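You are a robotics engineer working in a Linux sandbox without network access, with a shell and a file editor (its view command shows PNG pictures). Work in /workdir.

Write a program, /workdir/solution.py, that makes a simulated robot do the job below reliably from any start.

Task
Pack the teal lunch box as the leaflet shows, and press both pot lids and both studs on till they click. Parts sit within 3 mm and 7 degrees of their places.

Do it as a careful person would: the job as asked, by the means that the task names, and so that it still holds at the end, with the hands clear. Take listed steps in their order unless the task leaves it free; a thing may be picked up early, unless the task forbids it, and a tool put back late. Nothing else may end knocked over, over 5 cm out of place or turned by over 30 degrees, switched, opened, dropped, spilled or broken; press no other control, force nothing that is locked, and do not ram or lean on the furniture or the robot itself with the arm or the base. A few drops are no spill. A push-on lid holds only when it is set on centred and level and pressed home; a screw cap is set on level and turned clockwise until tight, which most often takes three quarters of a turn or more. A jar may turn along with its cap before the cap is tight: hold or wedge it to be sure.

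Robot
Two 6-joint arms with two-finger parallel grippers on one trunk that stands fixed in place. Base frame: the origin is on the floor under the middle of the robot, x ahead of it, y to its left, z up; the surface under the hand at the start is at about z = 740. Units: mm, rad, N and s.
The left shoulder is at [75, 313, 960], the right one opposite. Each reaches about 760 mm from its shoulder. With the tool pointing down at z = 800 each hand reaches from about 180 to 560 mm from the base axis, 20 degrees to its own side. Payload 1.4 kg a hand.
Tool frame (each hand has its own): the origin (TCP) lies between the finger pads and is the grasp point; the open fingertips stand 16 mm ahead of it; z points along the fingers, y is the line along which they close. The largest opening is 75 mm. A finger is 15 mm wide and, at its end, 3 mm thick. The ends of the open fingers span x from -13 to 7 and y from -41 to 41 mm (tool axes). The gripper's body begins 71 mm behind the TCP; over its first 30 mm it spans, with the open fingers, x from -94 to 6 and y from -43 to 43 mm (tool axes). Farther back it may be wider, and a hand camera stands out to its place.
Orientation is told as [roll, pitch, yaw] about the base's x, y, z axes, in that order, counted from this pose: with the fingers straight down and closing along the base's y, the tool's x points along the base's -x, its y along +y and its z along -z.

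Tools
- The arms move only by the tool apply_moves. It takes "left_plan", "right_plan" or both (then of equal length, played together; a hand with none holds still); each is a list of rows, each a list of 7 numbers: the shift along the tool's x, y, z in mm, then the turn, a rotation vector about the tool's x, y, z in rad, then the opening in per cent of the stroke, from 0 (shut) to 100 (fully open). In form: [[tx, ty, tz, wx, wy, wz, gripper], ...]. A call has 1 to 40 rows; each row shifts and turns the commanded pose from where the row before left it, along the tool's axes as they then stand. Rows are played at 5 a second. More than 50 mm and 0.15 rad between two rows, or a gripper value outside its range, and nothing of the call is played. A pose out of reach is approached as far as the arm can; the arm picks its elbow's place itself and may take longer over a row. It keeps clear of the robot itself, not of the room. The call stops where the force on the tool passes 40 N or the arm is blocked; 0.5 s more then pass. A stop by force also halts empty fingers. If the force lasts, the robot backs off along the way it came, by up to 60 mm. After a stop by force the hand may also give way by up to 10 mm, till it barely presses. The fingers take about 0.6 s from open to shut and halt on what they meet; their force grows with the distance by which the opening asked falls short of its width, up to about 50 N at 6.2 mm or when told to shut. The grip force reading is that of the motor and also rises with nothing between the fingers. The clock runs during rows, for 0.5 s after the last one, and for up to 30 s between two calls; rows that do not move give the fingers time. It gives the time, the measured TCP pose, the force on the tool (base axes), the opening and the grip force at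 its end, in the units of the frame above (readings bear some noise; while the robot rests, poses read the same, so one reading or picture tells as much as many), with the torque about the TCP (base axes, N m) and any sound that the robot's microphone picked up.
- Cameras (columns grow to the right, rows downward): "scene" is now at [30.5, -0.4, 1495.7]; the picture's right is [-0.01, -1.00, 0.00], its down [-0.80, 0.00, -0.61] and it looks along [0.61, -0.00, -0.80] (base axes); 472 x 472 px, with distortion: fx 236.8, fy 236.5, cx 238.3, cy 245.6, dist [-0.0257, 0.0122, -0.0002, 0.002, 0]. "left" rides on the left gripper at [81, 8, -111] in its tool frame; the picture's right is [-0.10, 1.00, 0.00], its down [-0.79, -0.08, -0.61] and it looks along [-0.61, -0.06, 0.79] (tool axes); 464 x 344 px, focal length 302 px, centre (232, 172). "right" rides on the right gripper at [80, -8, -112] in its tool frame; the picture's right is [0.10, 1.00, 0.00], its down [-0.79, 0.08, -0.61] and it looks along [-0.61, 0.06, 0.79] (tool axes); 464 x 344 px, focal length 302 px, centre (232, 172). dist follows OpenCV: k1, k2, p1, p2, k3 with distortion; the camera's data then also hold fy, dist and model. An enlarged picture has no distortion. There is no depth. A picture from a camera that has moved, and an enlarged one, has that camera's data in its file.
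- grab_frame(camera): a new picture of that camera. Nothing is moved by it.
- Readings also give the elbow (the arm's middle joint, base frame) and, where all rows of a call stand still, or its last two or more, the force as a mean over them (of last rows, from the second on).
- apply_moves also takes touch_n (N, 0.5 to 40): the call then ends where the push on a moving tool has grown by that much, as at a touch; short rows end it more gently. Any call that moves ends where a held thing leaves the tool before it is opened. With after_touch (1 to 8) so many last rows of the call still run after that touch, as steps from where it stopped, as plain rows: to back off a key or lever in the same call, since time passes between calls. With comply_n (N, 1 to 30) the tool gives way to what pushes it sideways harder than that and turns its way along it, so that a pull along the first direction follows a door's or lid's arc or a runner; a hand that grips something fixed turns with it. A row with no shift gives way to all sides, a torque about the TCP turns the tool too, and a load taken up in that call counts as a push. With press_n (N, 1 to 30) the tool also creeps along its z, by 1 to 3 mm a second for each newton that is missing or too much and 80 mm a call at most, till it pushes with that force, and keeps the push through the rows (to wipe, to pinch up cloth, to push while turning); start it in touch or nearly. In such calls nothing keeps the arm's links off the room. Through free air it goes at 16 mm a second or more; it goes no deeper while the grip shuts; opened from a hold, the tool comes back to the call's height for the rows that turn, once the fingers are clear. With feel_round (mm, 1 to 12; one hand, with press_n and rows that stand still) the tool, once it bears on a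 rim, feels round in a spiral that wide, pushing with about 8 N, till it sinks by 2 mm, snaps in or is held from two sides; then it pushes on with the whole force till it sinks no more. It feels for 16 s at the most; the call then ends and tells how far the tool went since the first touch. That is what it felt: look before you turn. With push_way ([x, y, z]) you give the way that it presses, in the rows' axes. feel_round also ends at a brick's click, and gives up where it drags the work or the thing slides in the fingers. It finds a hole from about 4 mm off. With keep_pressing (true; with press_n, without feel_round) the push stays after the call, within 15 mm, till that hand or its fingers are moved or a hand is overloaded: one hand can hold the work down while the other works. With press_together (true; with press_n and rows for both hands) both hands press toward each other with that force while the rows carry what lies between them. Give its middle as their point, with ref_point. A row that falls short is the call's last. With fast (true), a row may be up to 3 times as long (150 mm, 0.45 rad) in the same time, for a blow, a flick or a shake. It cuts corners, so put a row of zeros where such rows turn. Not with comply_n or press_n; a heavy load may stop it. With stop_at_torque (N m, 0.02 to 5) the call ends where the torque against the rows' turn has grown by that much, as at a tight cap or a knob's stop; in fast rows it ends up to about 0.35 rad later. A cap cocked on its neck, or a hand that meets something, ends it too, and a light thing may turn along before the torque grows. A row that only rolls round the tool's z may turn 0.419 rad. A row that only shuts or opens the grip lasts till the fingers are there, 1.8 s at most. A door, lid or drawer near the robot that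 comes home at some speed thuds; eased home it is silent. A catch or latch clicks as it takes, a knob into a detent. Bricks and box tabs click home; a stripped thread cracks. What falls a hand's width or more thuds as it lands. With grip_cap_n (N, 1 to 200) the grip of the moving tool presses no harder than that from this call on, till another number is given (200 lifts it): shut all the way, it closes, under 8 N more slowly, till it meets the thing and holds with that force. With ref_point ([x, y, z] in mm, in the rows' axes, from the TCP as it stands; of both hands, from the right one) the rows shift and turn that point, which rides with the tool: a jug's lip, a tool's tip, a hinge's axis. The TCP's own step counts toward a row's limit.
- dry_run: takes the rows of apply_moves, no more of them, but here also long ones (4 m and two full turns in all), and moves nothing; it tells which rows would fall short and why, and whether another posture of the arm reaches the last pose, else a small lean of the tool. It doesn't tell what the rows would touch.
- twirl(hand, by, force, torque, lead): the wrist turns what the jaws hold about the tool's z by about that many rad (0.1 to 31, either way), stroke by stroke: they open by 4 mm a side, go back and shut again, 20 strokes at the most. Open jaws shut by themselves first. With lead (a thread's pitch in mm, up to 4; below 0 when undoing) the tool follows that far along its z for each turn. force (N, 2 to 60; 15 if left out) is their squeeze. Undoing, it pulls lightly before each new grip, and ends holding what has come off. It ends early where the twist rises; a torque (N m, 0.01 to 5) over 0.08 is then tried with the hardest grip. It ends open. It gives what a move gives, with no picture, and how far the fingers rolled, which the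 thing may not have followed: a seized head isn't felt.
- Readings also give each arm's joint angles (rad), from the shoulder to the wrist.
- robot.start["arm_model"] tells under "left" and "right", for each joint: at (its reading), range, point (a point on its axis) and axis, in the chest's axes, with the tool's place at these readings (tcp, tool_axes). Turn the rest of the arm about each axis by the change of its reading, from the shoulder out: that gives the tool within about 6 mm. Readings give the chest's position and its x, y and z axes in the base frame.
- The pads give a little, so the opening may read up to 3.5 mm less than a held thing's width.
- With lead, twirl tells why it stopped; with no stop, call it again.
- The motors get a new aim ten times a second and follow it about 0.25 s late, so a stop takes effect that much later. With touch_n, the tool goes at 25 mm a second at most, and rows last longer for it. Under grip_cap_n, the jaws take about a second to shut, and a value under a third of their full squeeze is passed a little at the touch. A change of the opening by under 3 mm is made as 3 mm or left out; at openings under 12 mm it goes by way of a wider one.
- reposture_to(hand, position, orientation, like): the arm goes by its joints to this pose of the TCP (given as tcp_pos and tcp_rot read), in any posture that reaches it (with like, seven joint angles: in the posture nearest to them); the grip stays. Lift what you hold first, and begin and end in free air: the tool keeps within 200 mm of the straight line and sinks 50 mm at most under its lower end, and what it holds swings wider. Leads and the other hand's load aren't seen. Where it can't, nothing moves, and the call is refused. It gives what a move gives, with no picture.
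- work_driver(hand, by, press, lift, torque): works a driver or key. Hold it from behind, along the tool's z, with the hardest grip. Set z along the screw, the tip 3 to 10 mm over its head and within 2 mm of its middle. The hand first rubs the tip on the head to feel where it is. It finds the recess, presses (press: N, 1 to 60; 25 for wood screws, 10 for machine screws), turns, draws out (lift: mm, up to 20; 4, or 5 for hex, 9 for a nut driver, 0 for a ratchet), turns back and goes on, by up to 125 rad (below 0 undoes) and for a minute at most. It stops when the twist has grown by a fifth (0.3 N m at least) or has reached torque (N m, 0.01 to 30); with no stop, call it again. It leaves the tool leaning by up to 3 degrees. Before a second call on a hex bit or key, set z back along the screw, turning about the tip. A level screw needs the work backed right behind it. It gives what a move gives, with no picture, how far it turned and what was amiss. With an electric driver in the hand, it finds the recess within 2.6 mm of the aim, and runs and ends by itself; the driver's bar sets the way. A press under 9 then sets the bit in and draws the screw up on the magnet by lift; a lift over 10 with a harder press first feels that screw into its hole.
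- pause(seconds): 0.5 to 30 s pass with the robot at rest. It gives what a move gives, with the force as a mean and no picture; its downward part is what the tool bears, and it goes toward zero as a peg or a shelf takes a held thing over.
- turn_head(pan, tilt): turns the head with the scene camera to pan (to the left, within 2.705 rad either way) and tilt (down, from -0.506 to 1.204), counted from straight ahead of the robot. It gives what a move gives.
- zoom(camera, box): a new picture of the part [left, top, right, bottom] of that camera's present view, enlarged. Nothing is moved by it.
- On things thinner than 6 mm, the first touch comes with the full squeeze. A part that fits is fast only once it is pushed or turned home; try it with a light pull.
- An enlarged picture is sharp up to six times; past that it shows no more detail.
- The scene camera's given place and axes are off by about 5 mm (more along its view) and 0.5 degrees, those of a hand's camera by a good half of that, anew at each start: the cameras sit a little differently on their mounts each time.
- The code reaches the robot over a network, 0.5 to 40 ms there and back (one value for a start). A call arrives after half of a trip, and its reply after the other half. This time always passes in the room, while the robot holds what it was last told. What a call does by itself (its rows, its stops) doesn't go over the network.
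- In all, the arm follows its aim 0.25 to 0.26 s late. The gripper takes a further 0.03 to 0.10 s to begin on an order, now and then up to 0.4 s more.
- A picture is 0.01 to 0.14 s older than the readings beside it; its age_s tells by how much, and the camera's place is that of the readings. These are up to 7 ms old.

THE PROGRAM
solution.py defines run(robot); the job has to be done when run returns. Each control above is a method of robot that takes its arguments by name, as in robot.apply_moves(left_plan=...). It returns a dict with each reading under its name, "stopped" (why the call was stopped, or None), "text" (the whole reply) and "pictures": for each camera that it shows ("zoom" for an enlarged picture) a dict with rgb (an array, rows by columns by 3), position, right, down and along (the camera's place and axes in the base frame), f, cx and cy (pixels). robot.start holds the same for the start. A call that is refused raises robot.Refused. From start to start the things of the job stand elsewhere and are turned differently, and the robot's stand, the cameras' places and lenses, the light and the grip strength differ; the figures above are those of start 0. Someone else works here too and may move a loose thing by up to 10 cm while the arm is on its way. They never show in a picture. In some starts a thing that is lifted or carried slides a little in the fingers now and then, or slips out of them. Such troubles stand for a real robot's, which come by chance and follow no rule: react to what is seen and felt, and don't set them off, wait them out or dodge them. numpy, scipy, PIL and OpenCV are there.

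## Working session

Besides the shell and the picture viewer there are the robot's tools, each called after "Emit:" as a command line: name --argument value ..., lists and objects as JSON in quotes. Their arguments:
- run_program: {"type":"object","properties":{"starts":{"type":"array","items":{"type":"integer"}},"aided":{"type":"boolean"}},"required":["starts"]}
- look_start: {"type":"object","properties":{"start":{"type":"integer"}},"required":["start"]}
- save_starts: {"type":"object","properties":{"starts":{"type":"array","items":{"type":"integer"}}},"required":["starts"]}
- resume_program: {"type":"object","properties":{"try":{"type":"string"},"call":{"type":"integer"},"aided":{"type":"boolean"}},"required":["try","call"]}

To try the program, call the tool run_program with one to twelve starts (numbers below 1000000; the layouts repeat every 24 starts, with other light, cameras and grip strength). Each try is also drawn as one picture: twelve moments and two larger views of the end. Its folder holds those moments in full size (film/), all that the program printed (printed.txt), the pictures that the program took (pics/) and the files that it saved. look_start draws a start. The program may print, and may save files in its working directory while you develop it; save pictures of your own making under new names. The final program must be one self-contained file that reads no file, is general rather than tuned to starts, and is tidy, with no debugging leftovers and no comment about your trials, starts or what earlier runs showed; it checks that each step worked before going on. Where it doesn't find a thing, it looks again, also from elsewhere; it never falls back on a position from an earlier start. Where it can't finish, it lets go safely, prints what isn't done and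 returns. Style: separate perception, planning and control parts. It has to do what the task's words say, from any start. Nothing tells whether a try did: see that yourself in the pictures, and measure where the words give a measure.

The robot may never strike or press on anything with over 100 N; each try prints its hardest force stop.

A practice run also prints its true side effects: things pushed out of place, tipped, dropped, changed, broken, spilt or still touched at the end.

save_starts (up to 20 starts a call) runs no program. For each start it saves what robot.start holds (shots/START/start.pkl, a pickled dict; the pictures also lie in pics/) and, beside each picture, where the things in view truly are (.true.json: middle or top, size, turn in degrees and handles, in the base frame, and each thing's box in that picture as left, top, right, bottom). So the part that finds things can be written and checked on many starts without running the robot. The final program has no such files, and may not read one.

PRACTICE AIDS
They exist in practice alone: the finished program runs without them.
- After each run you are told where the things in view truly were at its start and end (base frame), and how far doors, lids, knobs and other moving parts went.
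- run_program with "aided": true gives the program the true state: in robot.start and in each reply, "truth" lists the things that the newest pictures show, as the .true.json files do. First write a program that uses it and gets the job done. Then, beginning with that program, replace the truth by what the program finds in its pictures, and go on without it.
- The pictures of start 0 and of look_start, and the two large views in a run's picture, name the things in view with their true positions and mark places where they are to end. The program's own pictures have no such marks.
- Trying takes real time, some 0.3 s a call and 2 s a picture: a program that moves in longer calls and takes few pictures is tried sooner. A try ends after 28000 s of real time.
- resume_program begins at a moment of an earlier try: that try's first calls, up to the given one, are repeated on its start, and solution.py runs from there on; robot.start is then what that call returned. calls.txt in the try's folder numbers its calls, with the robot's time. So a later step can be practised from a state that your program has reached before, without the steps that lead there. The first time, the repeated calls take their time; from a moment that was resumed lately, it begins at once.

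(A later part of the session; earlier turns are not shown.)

```bash
cd /workdir && cat src/e_world.py src/f_eyes.py
```

```text
# ----------------------------------------------------------------------------------------------
# Perception: where the things and the cameras are
# ----------------------------------------------------------------------------------------------

def spread_of(shifts, turns):
    """A covariance of nudges from deviations in mm and degrees, each one number or three."""
    return np.diag(np.r_[np.ones(3) * shifts, np.ones(3) * np.radians(turns)] ** 2)


def lever(arm):
    """How a nudge about one point moves a pose that lies at arm from it."""
    A = np.eye(6)
    A[:3, 3:] = np.cross(arm, np.eye(3))
    return A


def slant(T):
    """By how many degrees a pose is off having one of its axes upright."""
    return np.degrees(np.arccos(min(np.abs(T[2, :3]).max(), 1.0)))


def levelled(T):
    """T turned the least so that one of its axes is upright."""
    axis = T[:3, np.abs(T[2, :3]).argmax()]
    return pose(turn_onto(axis * np.sign(axis[2]), EZ) @ T[:3, :3], T[:3, 3])


LYING_FLAT = spread_of((5, 5, 0.05), (0.03, 0.03, 8))  # the box and the boards tell where the table's top is
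LET_GO = spread_of((1.5, 1.5, 0.4), (0.6, 0.6, 2.5))
LYING_LEVEL = spread_of((5, 5, 0.3), (0.3, 0.3, 8))
LYING_ANYHOW = spread_of((5, 5, 3), 10)
OFFERED = spread_of(4, 2)
SEATED = spread_of((2, 2, 0.4), (3, 3, 2))
JOGGED = spread_of((1, 1, 0.005), (0.003, 0.003, 0.7))  # what may happen to a thing between two looks


class Mount:
    """What is known of the errors in a camera's given place: their mean and their covariance."""

    def __init__(self, spread, state=np.zeros(6)):
        self.state, self.spread = self.untaught = state, spread
        self.given = np.eye(4)

    def forget(self):
        self.state, self.spread = self.untaught

    def camera(self, state):
        return nudged(self.given, state)

    def jacobian(self, state):
        here = self.camera(state)
        return np.array([difference(self.camera(state + 1e-5 * e), here) / 1e-5 for e in np.eye(len(state))]).T


class ArmMount(Mount):
    """How an arm's true pose differs from its readings.

    The state has six numbers each for the joints' zeros, their give under load, the place of the arm's base,
    and a remainder at the tool that changes from place to place.
    """

    REMAINDER = spread_of(0.8, 0.25)

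    def __init__(self, hand, eye):
        zeros, give = np.array([0.02, 0.02, 0.03, 0.06, 0.06, 0.06]), np.array([1e-4, 0.001, 0.003, 0.01, 0.015, 1e-4])
        super().__init__(block_diag(np.diag(zeros ** 2), np.diag(give ** 2), spread_of(10, 0.4), self.REMAINDER),
                         np.r_[0, 0.01, -0.03, 0, 0, 0, 0, 0, 0.008, 0.013, 0.048, np.zeros(13)])
        self.kinematics, self.eye, self.q = Kinematics(hand), eye, np.zeros(6)  # eye: the camera's pose on the tool
        self.eye_spread = spread_of(3.0, 0.3)

    def errors(self, state, q):
        return state[:6] + state[6:12] * self.kinematics.torques(q)

    def frame(self, state):
        return nudged(pose(p=self.kinematics.base), state[12:18]) @ pose(p=-self.kinematics.base)

    def tool(self, q, state=None):
        """The tool's true pose when the joints read q."""
        state = self.state if state is None else state
        return nudged(self.frame(state) @ self.kinematics.chain(q + self.errors(state, q))[0], state[18:])

    def joints(self, T):
        """What the joints read when the tool is truly at T."""
        q = self.kinematics.joints(inverse(self.frame(self.state)) @ nudged(T, -self.state[18:]))
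        return q - self.errors(self.state, q - self.errors(self.state, q))

    def reading(self, T):
        """The pose that the robot reports when the tool is truly at T, or as near to it as the joints allow."""
        return self.kinematics.chain(self.joints(T).clip(Kinematics.LOW + 0.02, Kinematics.HIGH - 0.02))[0]

    def ease(self, poses):
        q = self.kinematics.joints(inverse(self.frame(self.state)) @ poses)
        return np.minimum(self.kinematics.ease(q - self.errors(self.state, HOME)), self.kinematics.ease(q) + 0.4)

    def camera(self, state):
        return self.tool(self.q, state) @ self.eye

    def jacobian(self, state):
        T, points, axes = self.kinematics.chain(self.q + self.errors(state, self.q))
        eye = apply(T, self.eye[:3, 3])
        joints = np.c_[np.cross(axes, eye - points), axes].T
        return np.hstack([joints, joints * self.kinematics.torques(self.q),
                          lever(eye - self.kinematics.base), lever(eye - T[:3, 3])])

    def arrive(self, q):
        """Take a new posture; the farther it is from the last, the less of the remainder holds."""
        distance, angle = gap(self.tool(q), self.tool(self.q))
        kept = np.exp(-(distance / 150) ** 2 - (angle / 30) ** 2 - 0.005)
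        fade = np.r_[np.ones(18), np.full(6, kept)]
        self.q, self.state, self.spread = q, self.state * fade, self.spread * np.outer(fade, fade)
        self.spread[18:, 18:] += (1 - kept ** 2) * self.REMAINDER


@dataclass(eq=False)
class Thing:
    kind: Kind
    pose: np.ndarray = None  # None while its place is not known
    spread: np.ndarray = None  # of its pose; while it is held, of its grip about the pads
    packed: np.ndarray = None  # its pose in the box, once it counts as a part of that
    grip: np.ndarray = None  # its pose in the tool, while it is held
    width: float = 0.0  # between the fingers
    clicked: bool = False  # heard to snap home
    spot: np.ndarray = None  # on the table, where it was lost

    def __str__(self):
        return self.kind.name

    def lose(self, near):
        self.spot, self.pose, self.grip = np.r_[near[:2, 3], TABLE + 15], None, None


class Guess(NamedTuple):
    pose: np.ndarray
    spread: np.ndarray
    credit: float = 0.0  # how much worse it may fit than a pose that nothing speaks for


@dataclass(eq=False)
class Sighting:
    thing: Thing
    fit: Fit
    camera: np.ndarray  # the camera's pose that the fit took for granted


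def reconcile(mount, sightings):
    """The mount's state and spread, and the pose and spread of each sighted thing, that agree best."""
    state, stiffness = mount.state, np.linalg.inv(mount.spread)
    priors = [s.thing.spread + JOGGED for s in sightings]
    for last in (False, False, True):
        camera, J = mount.camera(state), mount.jacobian(state)
        normal, slope, terms = stiffness.copy(), stiffness @ (state - mount.state), []
        for s, prior in zip(sightings, priors):
            seen = camera @ inverse(s.camera) @ s.fit.pose
            ray = seen[:3, 3] - camera[:3, 3]
            slack = prior + spread_of(0.15, 0.15) + np.outer(*[np.r_[0.003 * ray, 0, 0, 0]] * 2)
            gain = np.linalg.inv(np.eye(6) + s.fit.information @ slack)
            B, W = lever(ray) @ J, gain @ s.fit.information
            force = W @ difference(seen, s.thing.pose) + gain @ s.fit.pull
            normal, slope = normal + B.T @ W @ B, slope + B.T @ force
            terms.append((B, W, force, slack))
        spread = np.linalg.inv(normal)
        step = -spread @ slope
        state, places = state + step, []
        for k, (B, W, force, slack) in enumerate(terms):
            prior, force = priors[k], force + W @ B @ step
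            carried = prior @ W @ B
            places.append((nudged(sightings[k].thing.pose, prior @ force),
                           prior - prior @ W @ prior + carried @ spread @ carried.T))
            if force @ slack @ force > 30 and not last:  # too far off to be an error of measurement: it has moved
                priors[k] = prior + LYING_FLAT
    return state, spread, places


class World:
    """All things of the job, and the means to find them in a picture and to follow them."""

    COUNTS = ((BOX, 1), (FOOD_BOARD, 1), (LID_BOARD, 1), (CLEAR_LID, 1), (ICE_PACK, 1), (DIVIDER, 3),
              (RED_POT, 1), (YELLOW_POT, 1), (RED_LID, 1), (YELLOW_LID, 1), (FLAPJACK, 1), (CUCUMBER, 1),
              (SANDWICH, 2), (CHEESE, 1), (STUD, 2))

    def __init__(self):
        self.things = [Thing(kind) for kind, count in self.COUNTS for _ in range(count)]
        self.box, self.boards, self.fixtures = self.things[0], self.things[1:3], self.things[:3]

    def loose(self, kind=None):
        """The things, or those of a kind, that are neither packed nor held."""
        return [thing for thing in self.things
                if thing.packed is None and thing.grip is None and kind in (None, thing.kind)]

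    def known(self, but=None):
        return [thing for thing in self.loose() if thing.pose is not None and thing is not but]

    def lost(self):
        return [thing for thing in self.loose() if thing.pose is None]

    def forget(self):
        for thing in self.things:
            thing.pose = None

    def pack(self, thing):
        """From now on the thing is seen and avoided as a part of the box."""
        thing.packed = inverse(self.box.pose) @ thing.pose
        self.assemble()

    def unpack(self, thing):
        thing.pose, thing.spread, thing.packed = self.box.pose @ thing.packed, LET_GO, None
        self.assemble()

    def assemble(self):
        self.box.kind = BOX.joined([(thing.kind, thing.packed) for thing in self.things if thing.packed is not None])

    def solids(self, but=None):
        return [item for thing in self.known(but) for item in placed_solids(thing.kind, thing.pose)]

    @property
    def middle(self):
        """The point of the table that lies midway between the boards, as far as that is known."""
        places = [thing.pose[:2, 3] + offset for thing, offset in zip(self.fixtures, ((25, 0), (0, -315), (0, 315)))
                  if thing.pose is not None]
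        return np.r_[np.median(places, axis=0) if places else (510, 50), 0]

    def ground(self, point, margin=0.0):
        """The height of the table, the board or the box's floor at a point."""
        for thing, height in ((self.box, FLOOR), *((board, BOARD) for board in self.boards)):
            if thing.pose is not None:
                if (np.abs(apply(inverse(thing.pose), point)[:2]) < np.array(thing.kind.size[:2]) / 2 + margin).all():
                    return TABLE + height
        return TABLE

    def follow(self, view, mount, things):
        """Refine the things' places and the camera's from a picture. Gives the fit of each thing."""
        sightings, fits, state, spread = [], {}, mount.state, mount.spread
        for thing in things:
            view.pose = mount.camera(state)
            A = lever(thing.pose[:3, 3] - view.eye) @ mount.jacobian(state)
            doubt = thing.spread + 4 * JOGGED + A @ spread @ A.T
            tries = int(np.clip(np.sqrt(np.trace(doubt[:3, :3])) - 3, 2, 40))
            others = self.solids(but=thing)
            fit = best_fit(view, thing.kind, thing.pose, doubt, others, tries)
            if fit.count > 50 and fit.quality < 0.6 and thing not in self.boards:
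                pushed = best_fit(view, thing.kind, thing.pose, doubt + LYING_FLAT, others, 6)
                if pushed.sound and pushed.support > fit.support + 0.12 * fit.count:
                    fit, thing.spread = pushed, thing.spread + LYING_FLAT
            fits[thing] = fit
            if fit.sound:
                sightings.append(Sighting(thing, fit, view.pose))
                state, spread, places = reconcile(mount, sightings)
        if sightings:
            mount.state, mount.spread = state, spread
            for sighting, place in zip(sightings, places):
                sighting.thing.pose, sighting.thing.spread = place
        view.pose = mount.camera(state)
        return fits

    def search(self, view, things, doubt=np.zeros((6, 6)), hints=()):
        """Look all over a picture for those of the things that are lost; the clearest are settled first."""
        size = view.rgb.shape[1::-1]
        spots = view.at_level(np.mgrid[3:size[0]:6, 3:size[1]:6].T, TABLE + 15)
        hidden = (first_met(view, view.screens, spots.reshape(-1, 3))[1] < 1).reshape(spots.shape[:2])
        masks = [cv2.resize(np.float32(mask), size) > 0.5 for mask in (self.on_table(spots, 40), hidden)]
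        guesses = {}
        for needed in (0.8, 0.62, 0.5):
            for thing in things:
                if thing.pose is None:
                    if thing.kind not in guesses:
                        guesses[thing.kind] = [*hints, *self.guesses(view, thing, *masks)]
                    self.seek(view, thing, guesses[thing.kind], needed, doubt)

    def guesses(self, view, thing, region, hidden):
        """Poses worth trying for a lost thing."""
        for other in self.known():
            if other not in self.fixtures or thing in self.fixtures:
                hidden = hidden | (silhouette(view, other.kind, other.pose, region.shape) > 0)
        evidence = np.where(hidden, 0.4, region * likeness(cv2.GaussianBlur(view.rgb, (0, 0), 0.7), thing.kind.colours))
        ground = (lambda _: TABLE) if thing in self.fixtures else self.ground
        found = [Guess(T, LYING_LEVEL) for _, T in likely_poses(view, thing.kind, np.float32(evidence), ground)
                 if self.on_table(T[:3, 3])]
        return [Guess(board.pose @ seat, SEATED, 0.25) for board in self.boards if board.pose is not None
                for meant, seat in board.kind.seats if meant is thing.kind] + found[:4 + 6 * len(self.loose(thing.kind))]

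    def seek(self, view, thing, guesses, needed, doubt):
        kind, others, best, tries = thing.kind, self.solids(), needed, 0 if needed > 0.7 else 4
        for guess, spread, credit in guesses:
            if self.overlaps(kind, guess, True):
                continue
            fit = best_fit(view, kind, guess, spread + doubt, others, tries)
            score = fit.quality + credit * (fit.quality > 0.45)
            steps = [self.ground(guess[:3, 3], way * kind.radius) for way in (-1, 1)]
            if thing not in self.fixtures and spread is LYING_LEVEL and 0.15 < fit.quality < 0.95:
                askew = best_fit(view, kind, kind.standing(guess, np.mean(steps)), LYING_ANYHOW + doubt, others, tries)
                handicap = 0.05 if steps[0] < steps[1] and slant(askew.pose) > 5 else 0.25
                if askew.quality - handicap > score or self.overlaps(kind, fit.pose, False):
                    fit, spread, score = askew, LYING_ANYHOW, askew.quality - 0.03
                    fit.pose = self.grounded(kind, fit.pose, view.eye)
            if score > best and not self.overlaps(kind, fit.pose, spread is not LYING_LEVEL):
                best, thing.pose = score, fit.pose
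                thing.spread = np.linalg.inv(np.linalg.inv(spread) + 0.05 * fit.information)
            if best > 0.92 and thing not in self.fixtures:
                break

    def grounded(self, kind, T, eye):
        """T moved along the line of sight till the thing's lowest corner rests on what is under it."""
        lowest, ray = min(apply(T, kind.corners), key=lambda corner: corner[2]), unit(T[:3, 3] - eye)
        return shift(*ray * np.clip((self.ground(lowest, -2.0) - lowest[2]) / ray[2], -12, 12)) @ T

    def on_table(self, points, margin=0.0):
        half = 680 if self.box.pose is None else 600
        return (np.abs(points[..., 0] - 440) < 310 + margin) & (np.abs(points[..., 1] - self.middle[1]) < half + margin)

    def overlaps(self, kind, T, but_boards):
        """Whether a thing in that pose would be well inside another."""
        middle = kind.corners.mean(axis=0)
        core = apply(T, middle + np.vstack([share * (kind.corners - middle) for share in (0, 0.4, 0.75)]))
        return any(solid.distance(apply(inverse(other.pose), core)).min() < -1.0 for other in self.known()
                   if not (but_boards and other in self.boards) for solid, _ in other.kind.solids)


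def table_tint(rgb):
    """The colour of the table in a picture that shows much of it, or None."""
    pixels = np.float32(rgb[::4, ::4])
    hue, saturation, value = cv2.split(cv2.cvtColor(pixels / 255, cv2.COLOR_RGB2HSV))
    wooden = (hue > 15) & (hue < 46) & (saturation > 0.27) & (saturation < 0.68) & (value > 0.3)
    return np.median(pixels[wooden], axis=0) if wooden.mean() > 0.08 else None


def given_pose(picture):
    R = Rotation.from_matrix(np.array([picture["right"], picture["down"], picture["along"]]).T).as_matrix()
    return pose(R, picture["position"])


def stitch(tiles):
    """One picture from enlarged parts of a camera's view."""
    focal = tiles[0]["f"]
    low = np.min([-np.array([t["cx"], t["cy"]]) / t["f"] for t in tiles], axis=0) * focal
    high = np.max([(t["rgb"].shape[1::-1] - np.array([t["cx"], t["cy"]])) / t["f"] for t in tiles], axis=0) * focal
    size = tuple(np.int32(high - low))
    total = np.zeros((size[1], size[0], 4), np.float32)
    for tile in tiles:
        scale, (rows, columns) = focal / tile["f"], tile["rgb"].shape[:2]
        weight = np.outer(*(np.minimum(np.arange(n), np.arange(n)[::-1]).clip(0.01, 30) for n in (rows, columns)))
        layer = np.float32(np.dstack([tile["rgb"], np.ones((rows, columns))]) * weight[..., None])
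        M = np.c_[np.eye(2) * scale, (0.5 - np.array([tile["cx"], tile["cy"]])) * scale - low - 0.5]
        total += cv2.warpAffine(layer, M, size)
    return {**tiles[0], "rgb": total[..., :3] / (total[..., 3:] + 1e-9), "cx": -low[0], "cy": -low[1]}




# ----------------------------------------------------------------------------------------------
# Perception: taking pictures and learning from them
# ----------------------------------------------------------------------------------------------

PINCH = 9.0  # how far ahead of the TCP the pads bear
HELD = spread_of((1.5, 0.6, 1.5), (2, 1, 2))  # about the pads, in the tool's axes
TURNED = spread_of(0, (0, 3, 0))  # more, for what lay aslant or has met an edge
SLID = spread_of((4, 1, 4), (3, 10, 3))


class Eyes:
    def __init__(self, robot, world):
        self.robot, self.world = robot, world
        self.head = Mount(spread_of((0.01, 0.01, 8), (0.6, 0.6, 0.001)))  # its other errors merely shift the frame
        self.tints = {camera: [] for camera in ("scene", *HANDS)}
        self.overview, self.last = None, None  # the scene camera's plain view, and the newest near view
        self.fits = {}  # of the things in that view
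        self.missed = set()  # things that a hand's picture should have shown, since the last survey
        self.unclear = set()  # things that were missed though they had not moved

    def view(self, camera, picture, mount):
        """A picture with its colours balanced and its camera placed."""
        rgb, tints = picture["rgb"], self.tints[camera]
        tint = table_tint(rgb[:, rgb.shape[1] // 4:-rgb.shape[1] // 4] if camera == "scene" else rgb)
        tints += [] if tint is None else [tint]
        gain = TABLE_TINT / np.median(tints, axis=0) if tints else 1.0
        view = View(np.float32(rgb * gain), picture["f"], np.array([picture["cx"], picture["cy"]]),
                    mount.camera(mount.state))
        view.screen(robot_solids([PLATFORM]))
        return view

    def face_table(self):
        self.robot.turn_head(pan=0.0, tilt=1.0)
        picture = self.robot.grab_frame(camera="scene")["pictures"]["scene"]
        self.overview = View(picture["rgb"], picture["f"], np.array([picture["cx"], picture["cy"]]), given_pose(picture))

    def enlarged(self, points, times):
        """One picture of the scene camera, enlarged so many times, that takes in all the points."""
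        side = len(self.overview.rgb)
        pixels, size = self.overview.project(points)[0].clip(0, side), int(side / times)
        starts = []
        for low, high in zip(pixels.min(axis=0), pixels.max(axis=0)):
            count = max(int(np.ceil((high - low - 8) / (size - 8))), 1)
            firsts = np.linspace(low, high - size, count) if count > 1 else np.array([(low + high - size) / 2])
            starts.append([int(first) for first in firsts.clip(0, side - size)])
        picture = stitch([self.robot.zoom(camera="scene", box=[u, v, u + size, v + size])["pictures"]["zoom"]
                          for v in starts[1] for u in starts[0]])
        self.head.given = given_pose(picture)
        return self.view("scene", picture, self.head)

    def survey(self):
        """Check all places from above, and search for what is lost. The arms must be out of the way."""
        world, view = self.world, self.enlarged(block((140, 780), (-620, 720), (TABLE, TABLE + 50)), 3.75)
        if not world.known():
            world.search(view, world.fixtures, spread_of((0, 0, 8), 0.6))
            for thing in world.known():
                thing.pose, thing.spread = thing.kind.standing(levelled(thing.pose), TABLE), LYING_FLAT
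        for thing in world.known():
            thing.spread = thing.spread + 2 * JOGGED
        for thing, fit in world.follow(view, self.head, world.known()).items():
            if fit.count > 25 and fit.quality < 0.3:
                thing.lose(thing.pose)
        self.unclear |= self.missed & set(world.known())
        self.missed = set()
        world.search(view, world.lost())

    def inspect(self, thing):
        """Look closely from above at a thing, or at the box if it is there. Gives the things that are borne out."""
        box = self.world.box
        subject = box if box.pose is not None and gap(box.pose, thing.pose)[0] < box.kind.radius + 10 else thing
        return self.learn(self.enlarged(apply(subject.pose, subject.kind.corners), 5.6), self.head)

    def look(self, arm, gauge=False, partner=None, grip=True):
        """Learn from a hand's picture, in which a partner's hand may show. Gives the things that it bears out."""
        mount = arm.mount
        picture = self.robot.grab_frame(camera=arm.hand)["pictures"][arm.hand]
        mount.arrive(mount.kinematics.joints(given_pose(picture) @ inverse(arm.given_eye)))
        view = self.view(arm.hand, picture, mount)
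        if gauge:
            self.gauge(view, mount)
        tool, seen = view.pose @ inverse(mount.eye), set()
        view.screen(robot_solids([PALM, *fingers(arm.gape)], tool))
        if partner is not None:
            view.screen(robot_solids([PALM, CAMERA, *fingers(partner.gape)], partner.pose))
        if arm.load is not None:
            seen |= {arm.load} if grip and self.follow_load(view, tool, arm.load, arm.width) else set()
            view.screen(placed_solids(arm.load.kind, tool @ arm.load.grip))
        return seen | self.learn(view, mount)

    def learn(self, view, mount):
        fits = self.world.follow(view, mount, self.in_sight(view))
        self.missed |= {thing for thing, fit in fits.items() if fit.count > 70 and fit.quality < 0.2} - self.unclear
        self.last, self.fits = view, fits
        return {thing for thing, fit in fits.items() if fit.sound}

    def in_sight(self, view):
        """The known things that are near and in a picture, the best landmarks first."""
        def nearness(thing):
            pixels, _ = view.project(view.in_front(apply(thing.pose, thing.kind.corners)))
            inside = (len(pixels) and (pixels.max(axis=0) > 20).all()
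                      and (pixels.min(axis=0) < np.array(view.rgb.shape[1::-1]) - 20).all())
            return np.linalg.norm(thing.pose[:3, 3] - view.eye) - thing.kind.radius if inside else np.inf

        near = sorted((thing for thing in self.world.known() if nearness(thing) < view.focal), key=nearness)[:9]
        return sorted(near, key=lambda thing: thing is not self.world.box)

    def gauge(self, view, mount):
        """Refine the camera's place on the tool from the outline of the open fingers."""
        alone = View(view.rgb, view.focal, view.centre, mount.eye)
        alone.screen(robot_solids([PALM, *fingers(STROKE, (7, 8, 10))]))
        fit = best_fit(alone, FINGERTIPS, np.eye(4), mount.eye_spread, [], 6)
        if fit.quality > 0.4:
            mount.eye = inverse(fit.pose) @ mount.eye
            mount.eye_spread = np.linalg.inv(np.linalg.inv(mount.eye_spread) + 0.1 * fit.information)
            view.pose = mount.camera(mount.state)

    def follow_load(self, view, tool, thing, opening):
        """Refine how a thing sits in the fingers. Tells whether it is seen there."""
        kind, expected, pinch = thing.kind, tool @ thing.grip, apply(tool, PINCH * EZ)
        if kind.soft:
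            kind = kind.squashed(thing.grip[1, :3], np.clip((opening + 0.3) / thing.width, 0.7, 1))
        A = lever(expected[:3, 3] - pinch) @ block_diag(tool[:3, :3], tool[:3, :3])
        down, others = np.r_[tool[:3, 1] * tool[2, 1] - EZ, 0, 0, 0], self.world.solids()  # the way it would slide
        spread, slack = A @ (thing.spread + 0.03 * HELD) @ A.T, A @ SLID @ A.T + 50 * np.outer(down, down)
        fit = best_fit(view, kind, expected, A @ (HELD + thing.spread) @ A.T / 1.5, others, 3)
        if fit.quality < 0.7:
            slid = best_fit(view, kind, nudged(expected, 5 * down), slack, others, 16)
            gripped = (np.abs(apply(inverse(slid.pose), pinch)) < np.array(kind.size) / 2 + 6).all()
            if gripped and slid.sound and slid.support > fit.support + 0.12 * fit.count:
                fit, spread = slid, spread + slack
        if fit.quality < 0.35:
            return False
        T, after, misfit = blended(expected, spread, fit)
        if misfit > 20:
            T, after, _ = blended(expected, spread + slack, fit)
        thing.grip, thing.spread = inverse(tool) @ T, np.linalg.solve(A, np.linalg.solve(A, after).T)
        return True


def blended(expected, spread, fit):
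    """The pose and spread that agree best with a prior and a fit, and how far those disagree.

    The errors of an outline's points are not independent, and are larger where few of them are borne out.
    """
    trust, stiffness = 0.003 + 0.05 * window(fit.quality, 0.85, 1, 0.45) ** 2, np.linalg.inv(spread)
    offset, after = difference(expected, fit.pose), np.linalg.inv(trust * fit.information + stiffness)
    step = after @ (trust * fit.pull + stiffness @ offset)
    return nudged(fit.pose, step), after, offset @ stiffness @ (offset - step)
```

```bash
cd /workdir && cat src/g_plan.py
```

```text
# ----------------------------------------------------------------------------------------------
# Planning: grasps, stopovers, routes and viewpoints
# ----------------------------------------------------------------------------------------------

OPEN_TO_TAKE, OPEN_TO_RETAKE, OPEN_TO_LEAVE = 8.0, 2.5, 1.0  # the least room for the fingers beyond the thing's width
PASSING, BACK_OFF = 12.0, 100.0  # when a thing changes hands: the same room, and how far a hand draws back


def finger_points():
    """Points through both fingers: x, y beyond the opening, z, the side, and how far out in the finger (0 to 1)."""
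    points = []
    for z in (16, 13, 10, 6, 2, -2, -6, -10, -15, -21, -28, -35, -42, -50):
        x0, x1, y0, y1 = (np.interp(-z, -FINGER[:, 0], column) for column in FINGER.T[1:])
        for x in np.linspace(x0, x1, 2 + int((x1 - x0) / (4.5 if z > -20 else 12))):
            points += [(x, side * (y0 + out * (y1 - y0)), z, side, out) for out in (0, 0.5, 1) for side in (-1, 1)]
    return np.float32(points)


def surface_points(corners, spacing):
    """Points all over a convex piece."""
    solid, low, high = Solid(corners), corners.min(axis=0), corners.max(axis=0)
    grid = np.stack(np.meshgrid(*(np.linspace(a, b, 2 + int((b - a) / spacing)) for a, b in zip(low, high))), -1)
    return np.float32(np.vstack([grid[np.abs(solid.distance(grid)) < 0.3 * spacing], corners[::1 + len(corners) // 40]]))


FINGER_POINTS = finger_points()
BODY_POINTS = np.vstack([surface_points(PALM, 22), surface_points(CAMERA, 22), WRIST], dtype=np.float32)


def swept_fingers(widths, openings):
    """For each grip, points through the room that the fingers sweep from the opening to the width."""
    widths, openings = np.float32(widths)[:, None], np.float32(openings)[:, None]
    points = np.tile(FINGER_POINTS[:, :3], (len(widths), 1, 1))
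    points[..., 1] += FINGER_POINTS[:, 3] * (widths + FINGER_POINTS[:, 4] * (openings - widths)) / 2
    return points


HAND_POINTS = np.vstack([swept_fingers([0], [STROKE])[0], BODY_POINTS])


def carried(poses, points):
    """The points in each of the poses."""
    poses = np.float32(poses)
    return points @ poses[:, :3, :3].transpose(0, 2, 1) + poses[:, None, :3, 3]


class Terrain:
    """The height of all that the hand must not touch, on three maps with ever wider margins."""

    MARGINS, CORNER, SHAPE = (0, 3, 8), np.float32([-60, -850]), (1000, 1700)
    BOUNDS = [block((-60, 166), both(1700), (TABLE, 918)), block((775, 900), both(1700), (TABLE, 1100))]  # robot, wall

    def __init__(self, pieces=()):
        self.maps = np.full((len(self.MARGINS), *self.SHAPE), TABLE, np.float32)
        for corners in sorted([*pieces, *self.BOUNDS], key=lambda piece: piece[:, 2].max()):
            hull, top = cv2.convexHull(np.int32((corners[:, :2] - self.CORNER)[:, ::-1] * 8)), corners[:, 2].max()
            for heights, margin in zip(self.maps, self.MARGINS):
                cv2.fillConvexPoly(heights, hull, float(top), shift=3)
                cv2.polylines(heights, [hull], True, float(top), max(2 * margin - 1, 1), shift=3)

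    def clearance(self, points, maps=(-1,)):
        """How far each set of points is above each of those maps."""
        rows, columns = (np.clip(np.int32(points[..., k] - self.CORNER[k] + 0.5), 0, self.SHAPE[k] - 1) for k in (0, 1))
        cells = rows * self.SHAPE[1] + columns
        return [(points[..., 2] - self.maps[k].take(cells)).min(axis=-1) for k in maps]

    def crowding(self, tools, widths, spare):
        """A cost for tool poses that grows as the hand comes near anything, and is infinite if it touches."""
        swept = swept_fingers(widths, np.minimum(widths + spare, STROKE))
        tight, near, wide = self.clearance(carried(tools, swept), (0, 1, 2))
        body, = self.clearance(carried(tools, BODY_POINTS))
        cost = 0.12 * np.clip(4 - tight, 0, 5) + 1.2 * (near < -0.3) + 0.4 * (wide < -0.3) + 0.04 * np.clip(20 - body, 0, 20)
        return np.where((tight > -0.3) & (body > 4), cost + 2.0 * (wide < -20) * (spare > OPEN_TO_LEAVE), np.inf)


@dataclass(eq=False)
class Grasps:
    """Ways to hold a kind of thing, as the tool's poses in its axes; its symmetries give the rest."""
    poses: np.ndarray
    widths: np.ndarray
    costs: np.ndarray


def pinch_offsets(half):
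    """Where the pads may bear on a face that reaches so far from its middle."""
    if half < 12:
        offsets = [0, max(8.5 - half, half - 5), max(10 - half, half - 5), max(half - 3.5, 0)]
    else:
        offsets = [0, half - 5, half - 10, half - 15] + ([12, 40] if half > 60 else [])
    return {way * offset for offset in offsets for way in (-1, 1)}


@cache
def grasps_of(kind):
    halves, axes, found = np.array(kind.size) / 2, np.eye(3), []
    tip = np.array([(x, 0, z - PINCH) for z, *xs in FINGER[:5, :3] for x in xs])
    for closing in {2: (0, 1, 2), 4: (0, 2), ROUND: (0,)}[kind.sides]:
        across = [k for k in range(3) if k != closing]
        offsets = [pinch_offsets(halves[k]) if kind.sides != ROUND or k == 2 else {0.0} for k in across]
        for angle in np.radians(np.arange(0, 360, 7.5)) if kind.size[closing] < STROKE - 6 else ():
            along = np.cos(angle) * axes[across[0]] + np.sin(angle) * axes[across[1]]
            R = np.array([np.cross(axes[closing], along), axes[closing], along]).T
            for pinch in np.array(list(itertools.product(*offsets))) @ axes[across]:
                margins = np.maximum(halves - np.abs(pinch), 0)[across]
                bite = (halves - ((pinch + tip @ R.T) * np.sign(pinch)).min(axis=0))[across].min()
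                if (pinch * along).max() < 0.01 and bite > 1.4 and (np.count_nonzero(pinch) < 2 or margins.min() > 9
                                                                    or halves.max() > 60):
                    depth = min(margins.min(), 14) + 16 - PINCH
                    edge_on = kind.size[closing] < 6  # the camera cannot tell how a plate sits that is held by its faces
                    found.append((pose(R, pinch) @ shift(0, 0, -PINCH), kind.size[closing],
                                  0.07 * (21 - depth) + 4.0 * edge_on))
    poses, widths, costs = map(np.array, zip(*found))
    hand = np.concatenate([swept_fingers(widths + 10, widths + 10)[:, ::3], np.tile(BODY_POINTS, (len(widths), 1, 1))], 1)
    points, free = carried(poses, hand), np.ones(len(poses), bool)
    for solid, _ in kind.solids:
        low, high = solid.corners.min(axis=0) - 1, solid.corners.max(axis=0) + 1
        free &= ~((points > low) & (points < high)).all(axis=2).any(axis=1)
    return Grasps(poses[free], widths[free], costs[free])


def held(thing):
    """The one grasp in which a thing is held."""
    return Grasps(inverse(thing.grip)[None], np.array([thing.width]), np.zeros(1))


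def askew(tools, skew, swing):
    """Tool poses turned about the pads for more reach, so that these meet a thing's faces at an angle.

    Skew tips the pads, and the thing will tip to meet them; swing turns them about the upright.
    """
    pads = tools @ shift(0, 0, PINCH) @ spin(EX, skew)
    pads[..., :3, :3] = turn(EZ * np.radians(swing)) @ pads[..., :3, :3]
    return pads @ shift(0, 0, -PINCH)


def tipped(thing, tool, grip):
    """The tool shifted so that a thing in skewed pads can tip over its foot to meet them."""
    pinch = apply(tool, PINCH * EZ)
    foot = np.r_[pinch[:2], apply(thing.pose, thing.kind.corners)[:, 2].min()]
    return shift(*(foot - apply(tool @ grip @ inverse(thing.pose), foot)) * (1, 1, 0)) @ tool


def room_between(width, tools, widths):
    """The room left between a hand at an opening and the other hand, in each of its poses in the first one's axes."""
    tips = carried(tools, swept_fingers(widths, widths + PASSING + 2)[:, ::2])
    body, room = carried(tools, BODY_POINTS), np.full(len(tools), np.inf)
    pieces = [np.vstack(pair) for pair in zip(fingers(width), fingers(width + PASSING))]
    for solid, margin in [(Solid(piece), 0) for piece in pieces] + [(Solid(piece), 12) for piece in (PALM, CAMERA, WRIST)]:
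        room = np.min([room, solid.distance(tips).min(axis=1) - margin, solid.distance(body).min(axis=1) - 12], axis=0)
    return room


def strain(mount, tools, middle):
    """A cost for tool poses that grows with the lean, the weight's lever and nearness to the arm's limits."""
    cost, down = np.full(len(tools), np.inf), np.flatnonzero(tools[:, 2, 2] < -np.cos(np.radians(58)))
    tools = tools[down]
    ease = np.minimum(mount.ease(tools), mount.ease(raised(tools, 70)) + 0.4)
    arm = np.linalg.norm((tools[:, :2, 3] + PINCH * tools[:, :2, 2] - middle[:2]), axis=1)
    lean = np.arccos(np.clip(-tools[:, 2, 2], 0, 1))
    cost[down] = np.where(ease > 0, 1.5 * (1 - np.minimum(ease, 1)) ** 2 + 0.8 * lean ** 2 + 0.025 * arm, np.inf)
    return cost


@dataclass(eq=False)
class Leg:
    """One carry: the hand, its pose in the thing's axes, and whether it goes right to the goal."""
    hand: str
    grasp: np.ndarray
    width: float
    cost: float
    direct: bool = False
    skew: float = 0.0
    swing: float = 0.0
    offer: np.ndarray = None  # the pose of the other tool, if that hands the thing over

    @property
    def spare(self):
        return 0.4 * abs(self.skew) + 0.6 * abs(self.swing)

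    def tool(self, T):
        """Where the tool takes the thing in that pose."""
        return askew(T @ self.grasp, self.skew, self.swing)


class Planner:
    LEG_COST, HANDOVER_COST = 3.0, 8.0
    SLANTS = sorted(itertools.product(range(-24, 25, 4), (0,)), key=np.linalg.norm) + [
        (skew, swing * way) for swing in (20, 28, 34, 40) for skew in (0, 4, -4) for way in (-1, 1)]  # best first
    OFFERS = np.array([pose(R) for R in Rotation.random(3000, random_state=0).as_matrix()])
    COLUMNS = [cylinder(80, (TABLE, 1250), centre=(60, y)) for y in (-300, 300)]  # the arms' bases
    CLEARANCE = 20.0  # under the hand and its load on the way

    def __init__(self, world, mounts):
        self.world, self.mounts = world, mounts

    def terrain(self, but=None, columns=True):
        pieces = [apply(T, solid.corners) for T, solid, _ in self.world.solids(but)]
        return Terrain([*pieces, COUNTER + self.world.middle, *self.COLUMNS * columns])

    def rate(self, kind, T, terrain, spare, grasps=None, hands=HANDS, slant=(0, 0)):
        """For a thing in a pose: the cost of each grasp, by hand, symmetry and grasp."""
        grasps = grasps or grasps_of(kind)
        tools = askew(((T @ kind.symmetries)[:, None] @ grasps.poses).reshape(-1, 4, 4), *slant)
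        costs = np.array([strain(self.mounts[hand], tools, T[:3, 3]) for hand in hands])
        widths, useful = np.tile(grasps.widths, len(kind.symmetries)), np.flatnonzero(np.isfinite(costs).any(axis=0))
        for part in np.array_split(useful, 1 + len(useful) // 300):
            costs[:, part] += terrain.crowding(tools[part], widths[part], spare)
        return costs.reshape(len(hands), len(kind.symmetries), -1)

    def first_leg(self, thing, goal):
        """The first carry of the cheapest way to the goal, with changes of grip on the table or in the air; or None."""
        roomy = self.first_leg_with(OPEN_TO_TAKE, thing, goal)
        if roomy is not None and roomy.cost < 2 * self.LEG_COST:
            return roomy
        tight = self.first_leg_with(OPEN_TO_RETAKE, thing, goal)
        return roomy if tight is None or (roomy is not None and roomy.cost < tight.cost + self.LEG_COST) else tight

    def first_leg_with(self, spare, thing, goal):
        kind, terrain, grasps = thing.kind, self.terrain(but=thing), grasps_of(thing.kind)
        direct, slants, taking = self.rate(kind, goal, terrain, OPEN_TO_LEAVE).min(axis=1), [], []
        for skew, swing in self.SLANTS:
            size, toll = abs(skew) + abs(swing), 0.15 * abs(skew) + 0.4 * abs(swing)
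            if not taking or (np.min(taking, axis=(0, 2)) + direct).min() > 2.0 + 0.1 * size + toll:
                costs = self.rate(kind, thing.pose, terrain, spare + 0.4 * size, slant=(skew, swing))
                taking.append(costs + grasps.costs * (1 + size / 3) + toll)
                slants.append((skew, swing))
        taking = np.array(taking)
        start = taking.min(axis=(0, 2))
        total = start + direct
        if total.min() > start.min() + self.LEG_COST + 1:
            onward = self.ways_on(kind, terrain, direct)[0]
            total = start + onward
            for hand, grasp in np.array(np.unravel_index(start.argsort(axis=None)[:40], start.shape)).T:
                passed = self.handover(HANDS[hand], kind, grasps.poses[grasp], grasps.widths[grasp], onward,
                                       total.min() - start[hand, grasp] if np.isfinite(start[hand, grasp]) else 0)
                if passed is not None:
                    total[hand, grasp] = start[hand, grasp] + passed.cost
        if not np.isfinite(total.min()):
            return None
        hand, grasp = np.unravel_index(total.argmin(), total.shape)
        slant, symmetry = np.unravel_index(taking[:, hand, :, grasp].argmin(), (len(slants), len(kind.symmetries)))
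        return Leg(HANDS[hand], kind.symmetries[symmetry] @ grasps.poses[grasp], grasps.widths[grasp], total.min(),
                   total.min() >= (start + direct)[hand, grasp], *slants[slant])

    def ways_on(self, kind, terrain, direct):
        """The cost of the rest of the way, with up to two stopovers: for each hand and grasp, and from each stopover."""
        poses, costs = self.stopovers(kind, terrain)
        flat = costs.reshape(len(poses), direct.size)
        taking = flat + np.tile(grasps_of(kind).costs, len(HANDS)) + self.LEG_COST
        onward = direct.ravel()
        for _ in range(2):
            rest = (taking + onward).min(axis=1)
            onward = np.minimum(onward, (flat + rest[:, None]).min(axis=0, initial=np.inf))
        return onward.reshape(direct.shape), rest

    def change_of_grip(self, hand, thing, goal):
        """The best way on for a held thing: a free spot to put it on, and a handover if that is better. Or None."""
        kind, terrain = thing.kind, self.terrain()
        onward, rest = self.ways_on(kind, terrain, self.rate(kind, goal, terrain, OPEN_TO_LEAVE).min(axis=1))
        poses, costs = self.stopovers(kind, terrain, held(thing), [hand])
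        costs = costs.ravel() + np.minimum(rest, 100)
        best = costs.min(initial=np.inf)
        return (poses[costs.argmin()] if np.isfinite(best) else None,
                self.handover(hand, kind, inverse(thing.grip), thing.width, onward, best))

    def handover(self, hand, kind, grasp, width, onward, limit):
        """The best leg that begins with the other hand taking a thing from this one, if it costs less than the limit."""
        taker, grasps, best = 1 - HANDS.index(hand), grasps_of(kind), None
        tools = (inverse(grasp) @ kind.symmetries)[:, None] @ grasps.poses
        costs = np.where(tools[..., 2, 2] < -0.15, self.HANDOVER_COST + grasps.costs + onward[taker], np.inf)
        order = np.array(np.unravel_index(costs.argsort(axis=None), costs.shape))[:, :(costs < limit).sum()]
        for symmetries, picks in np.array_split(order[:, :1200], 8, axis=1) if kind.topples else ():
            if len(picks) and costs[symmetries[0], picks[0]] < limit:
                room = room_between(width, tools[symmetries, picks], grasps.widths[picks])
                rated = np.where(room > 2.5, costs[symmetries, picks] + 0.25 * np.clip(10 - room, 0, 10), np.inf)
                for k in rated.argsort()[:8]:
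                    if rated[k] < limit and (offer := self.offer(hand, tools[symmetries[k], picks[k]])) is not None:
                        best, limit = Leg(HANDS[taker], kind.symmetries[symmetries[k]] @ grasps.poses[picks[k]],
                                          grasps.widths[picks[k]], rated[k], offer=offer), rated[k]
        return best

    def offer(self, hand, other):
        """A pose of a tool in free air for which the other tool can be at that pose from it; or None."""
        giving = shift(400, 0, 970) @ self.OFFERS
        worth = np.full(len(giving), np.inf)
        for name, tools in zip((hand, HANDS[1 - HANDS.index(hand)]), (giving, giving @ other)):
            mount, inward = self.mounts[name], tools[:, 1, 2] * (-1 if name == "left" else 1)
            worth = np.min([worth, mount.ease(tools), mount.ease(tools @ shift(0, 0, -BACK_OFF)), 3 * (inward - 0.4),
                            3 * (0.45 - tools[:, 2, 2])], axis=0)
        return giving[worth.argmax()] if worth.max() > 0.3 else None

    def stopovers(self, kind, terrain, grasps=None, hands=HANDS):
        """Poses on free spots of the table, and the cost of each grasp there by hand."""
        grasps, poses, costs = grasps or grasps_of(kind), [], []
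        spots, bare = self.free_spots(terrain, kind.radius), Terrain()
        for rest in kind.rests:
            tools = (rest @ kind.symmetries)[:, None] @ grasps.poses
            symmetry, grasp = np.nonzero(tools[..., 2, 2] < -np.cos(np.radians(58)))
            tools, rest = tools[symmetry, grasp] @ np.eye(4), kind.standing(rest, TABLE)
            crowding = bare.crowding(shift(450, 0, rest[2, 3]) @ tools, grasps.widths[grasp], OPEN_TO_TAKE)
            tools, grasp, crowding = (a[np.isfinite(crowding)] for a in (tools, grasp, crowding))
            upright_round = kind.sides == ROUND and abs(rest[2, 2]) > 0.5
            for spot, yaw in itertools.product(spots, range(0, 1 if upright_round else 360, 30)):
                T = shift(*spot, 0) @ spin(EZ, yaw)
                placed, cost = raised(T @ tools, rest[2, 3]), np.full((len(hands), len(grasps.costs)), np.inf)
                for row, hand in zip(cost, hands):
                    each = strain(self.mounts[hand], placed, T[:3, 3]) + crowding + 0.15 / kind.steadiness(rest)
                    useful = np.flatnonzero(np.isfinite(each))
                    blocked = terrain.clearance(carried(placed[useful], BODY_POINTS[::3]))[0] < 12
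                    np.minimum.at(row, grasp[useful[~blocked]], each[useful[~blocked]])
                poses.append(T @ rest)
                costs.append(cost)
        return poses, np.float32(costs).reshape(len(poses), len(hands), len(grasps.costs))

    def free_spots(self, terrain, radius):
        """Up to three places on the bare table, apart from each other, with the most room about them."""
        room = cv2.distanceTransform(np.uint8(terrain.maps[-1] < TABLE + 1), cv2.DIST_L2, 3)
        grid = [np.array([x, y]) for x in range(250, 420, 10) for y in np.arange(-380, 381, 10) + self.world.middle[1]]
        spots = []

        def worth(spot):
            space = room[tuple(np.int32(spot - Terrain.CORNER))] - radius
            return min(space, 50) - 0.04 * abs(spot[1]) - 0.05 * abs(spot[0] - 330) if space > 8 else -np.inf

        for spot in sorted(grid, key=worth, reverse=True):
            if len(spots) < 3 and worth(spot) > -np.inf and all(np.linalg.norm(spot - s) > 110 for s in spots):
                spots.append(spot)
        return spots

    def put_down(self, hand, thing, goal):
        """The goal in that turn among a held thing's symmetries which suits the hand best, or None."""
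        costs = self.rate(thing.kind, goal, self.terrain(), OPEN_TO_LEAVE, held(thing), [hand]).ravel()
        return goal @ thing.kind.symmetries[costs.argmin()] if np.isfinite(costs.min()) else None

    def opening(self, tool, width, thing, least):
        """The widest useful opening of the fingers about a thing that keeps them off its neighbours."""
        openings = np.minimum(width + np.array([22, 18, 14, 11, 8, 6, 4]).clip(least), STROKE)
        swept = carried(np.tile(tool, (len(openings), 1, 1)), swept_fingers(np.full(len(openings), width), openings))
        tight, near = self.terrain(but=thing).clearance(swept, (0, 1))
        free = np.flatnonzero(near > min(tight[-1], 1.0) - 1.0)
        return openings[free[0] if len(free) else -1]

    def route(self, hand, start, goal, load=None):
        """Stretches of poses that lead low but clear from start to above the goal: up, over by the joints, down."""
        mount, terrain = self.mounts[hand], self.terrain(columns=False)
        points = [HAND_POINTS]
        if load is not None:
            points += [np.float32(apply(load.grip, surface_points(solid.corners, 10))) for solid, _ in load.kind.solids]
        points = np.vstack(points)

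        def lifts(poses):
            return np.maximum(self.CLEARANCE - terrain.clearance(carried(poses, points))[0], 0)

        first, last = (within_reach(mount, raised(T, lift)) for T, lift in zip((start, goal), lifts([start, goal])))
        a, b, best = mount.joints(first), mount.joints(last), None
        shares = np.linspace(0, 1, 3 + int(np.abs(b - a).max() / 0.03))
        for bulge in (0, 0.3, 0.6, 1.0):
            inward = bulge * (HOME - (a + b) / 2) * (0, 1, 1, 1, 1, 0)
            poses = np.array([mount.tool(a + (b - a) * s + 4 * s * (1 - s) * inward) for s in shares])
            poses = poses if load is None else kept_level(mount, poses, shares)
            needed = maximum_filter1d(lifts(poses), 5)
            poses[:, 2, 3] += arch(shares, needed)
            worth = min(mount.ease(poses).min(), -0.1) - needed.max() / 1000 - bulge / 20
            if best is None or worth > best[0]:
                best = worth, poses
            if worth > -0.2:
                break
        return [[best[1][0]], list(best[1]), [last]]

    def lookouts(self):
        """Points to look at in order to see the whole table."""
        return [np.array([x, self.world.middle[1] + y, TABLE]) for y in (420, 140, -140, -420) for x in (250, 430, 610)]

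    def viewpoint(self, hand, point, distance, roll=0.0):
        """A tool pose, clear of all things, from which the hand's camera looks at a point; or None."""
        mount, poses, costs = self.mounts[hand], [], []
        for yaw, lean, farther in itertools.product(range(-180, 180, 15), range(-45, 46, 15), (1, 1.25, 1.5)):
            T = spin(EZ, yaw) @ spin(EY, -lean) @ pose(DOWN)
            sight = unit(T[:3, :3] @ (-0.45, 0, 0.89))
            poses.append(pose(T[:3, :3], point - distance * farther * sight - T[:3, :3] @ mount.eye[:3, 3]))
            costs.append(abs(lean) / 50 + 3 * farther)
        poses = np.array(poses)
        clearance, = self.terrain().clearance(carried(poses, HAND_POINTS))
        eyes = carried(poses, mount.eye[None, :3, 3])[:, 0]
        costs = costs + np.abs(mount.kinematics.joints(poses)[:, 5] - roll)
        costs[(mount.ease(poses) < 0.4) | (clearance < 55) | (eyes[:, 0] < min(point[0], 200))] = np.inf
        return poses[costs.argmin()] if np.isfinite(costs.min()) else None


def within_reach(mount, T):
    """T, drawn a little towards the arm's base if it is too far for the arm."""
    inward = unit((mount.kinematics.base - T[:3, 3]) * (1, 1, 0))
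    return next((near for step in range(0, 25, 3) if mount.ease(near := shift(*inward * step) @ T) > -0.1), T)


def arch(xs, heights):
    """The lowest line over the heights that never dips."""
    points = np.c_[np.r_[xs, xs[0], xs[-1]], np.r_[heights, -1, -1]]
    top = np.sort([k for k in ConvexHull(points).vertices if k < len(xs)])
    return np.interp(xs, xs[top], heights[top])


def kept_level(mount, poses, shares):
    """The poses turned so that a load tips no more on the way than it must, if the arm can follow that."""
    level = poses.copy()
    for T, share in zip(level, shares):
        up = unit((1 - share) * poses[0, 2, :3] + share * poses[-1, 2, :3])
        T[:3, :3] = turn_onto(T[:3, :3] @ up, EZ) @ T[:3, :3]
    return level if mount.ease(level).min() > min(mount.ease(poses).min(), 0.1) - 0.1 else poses
```

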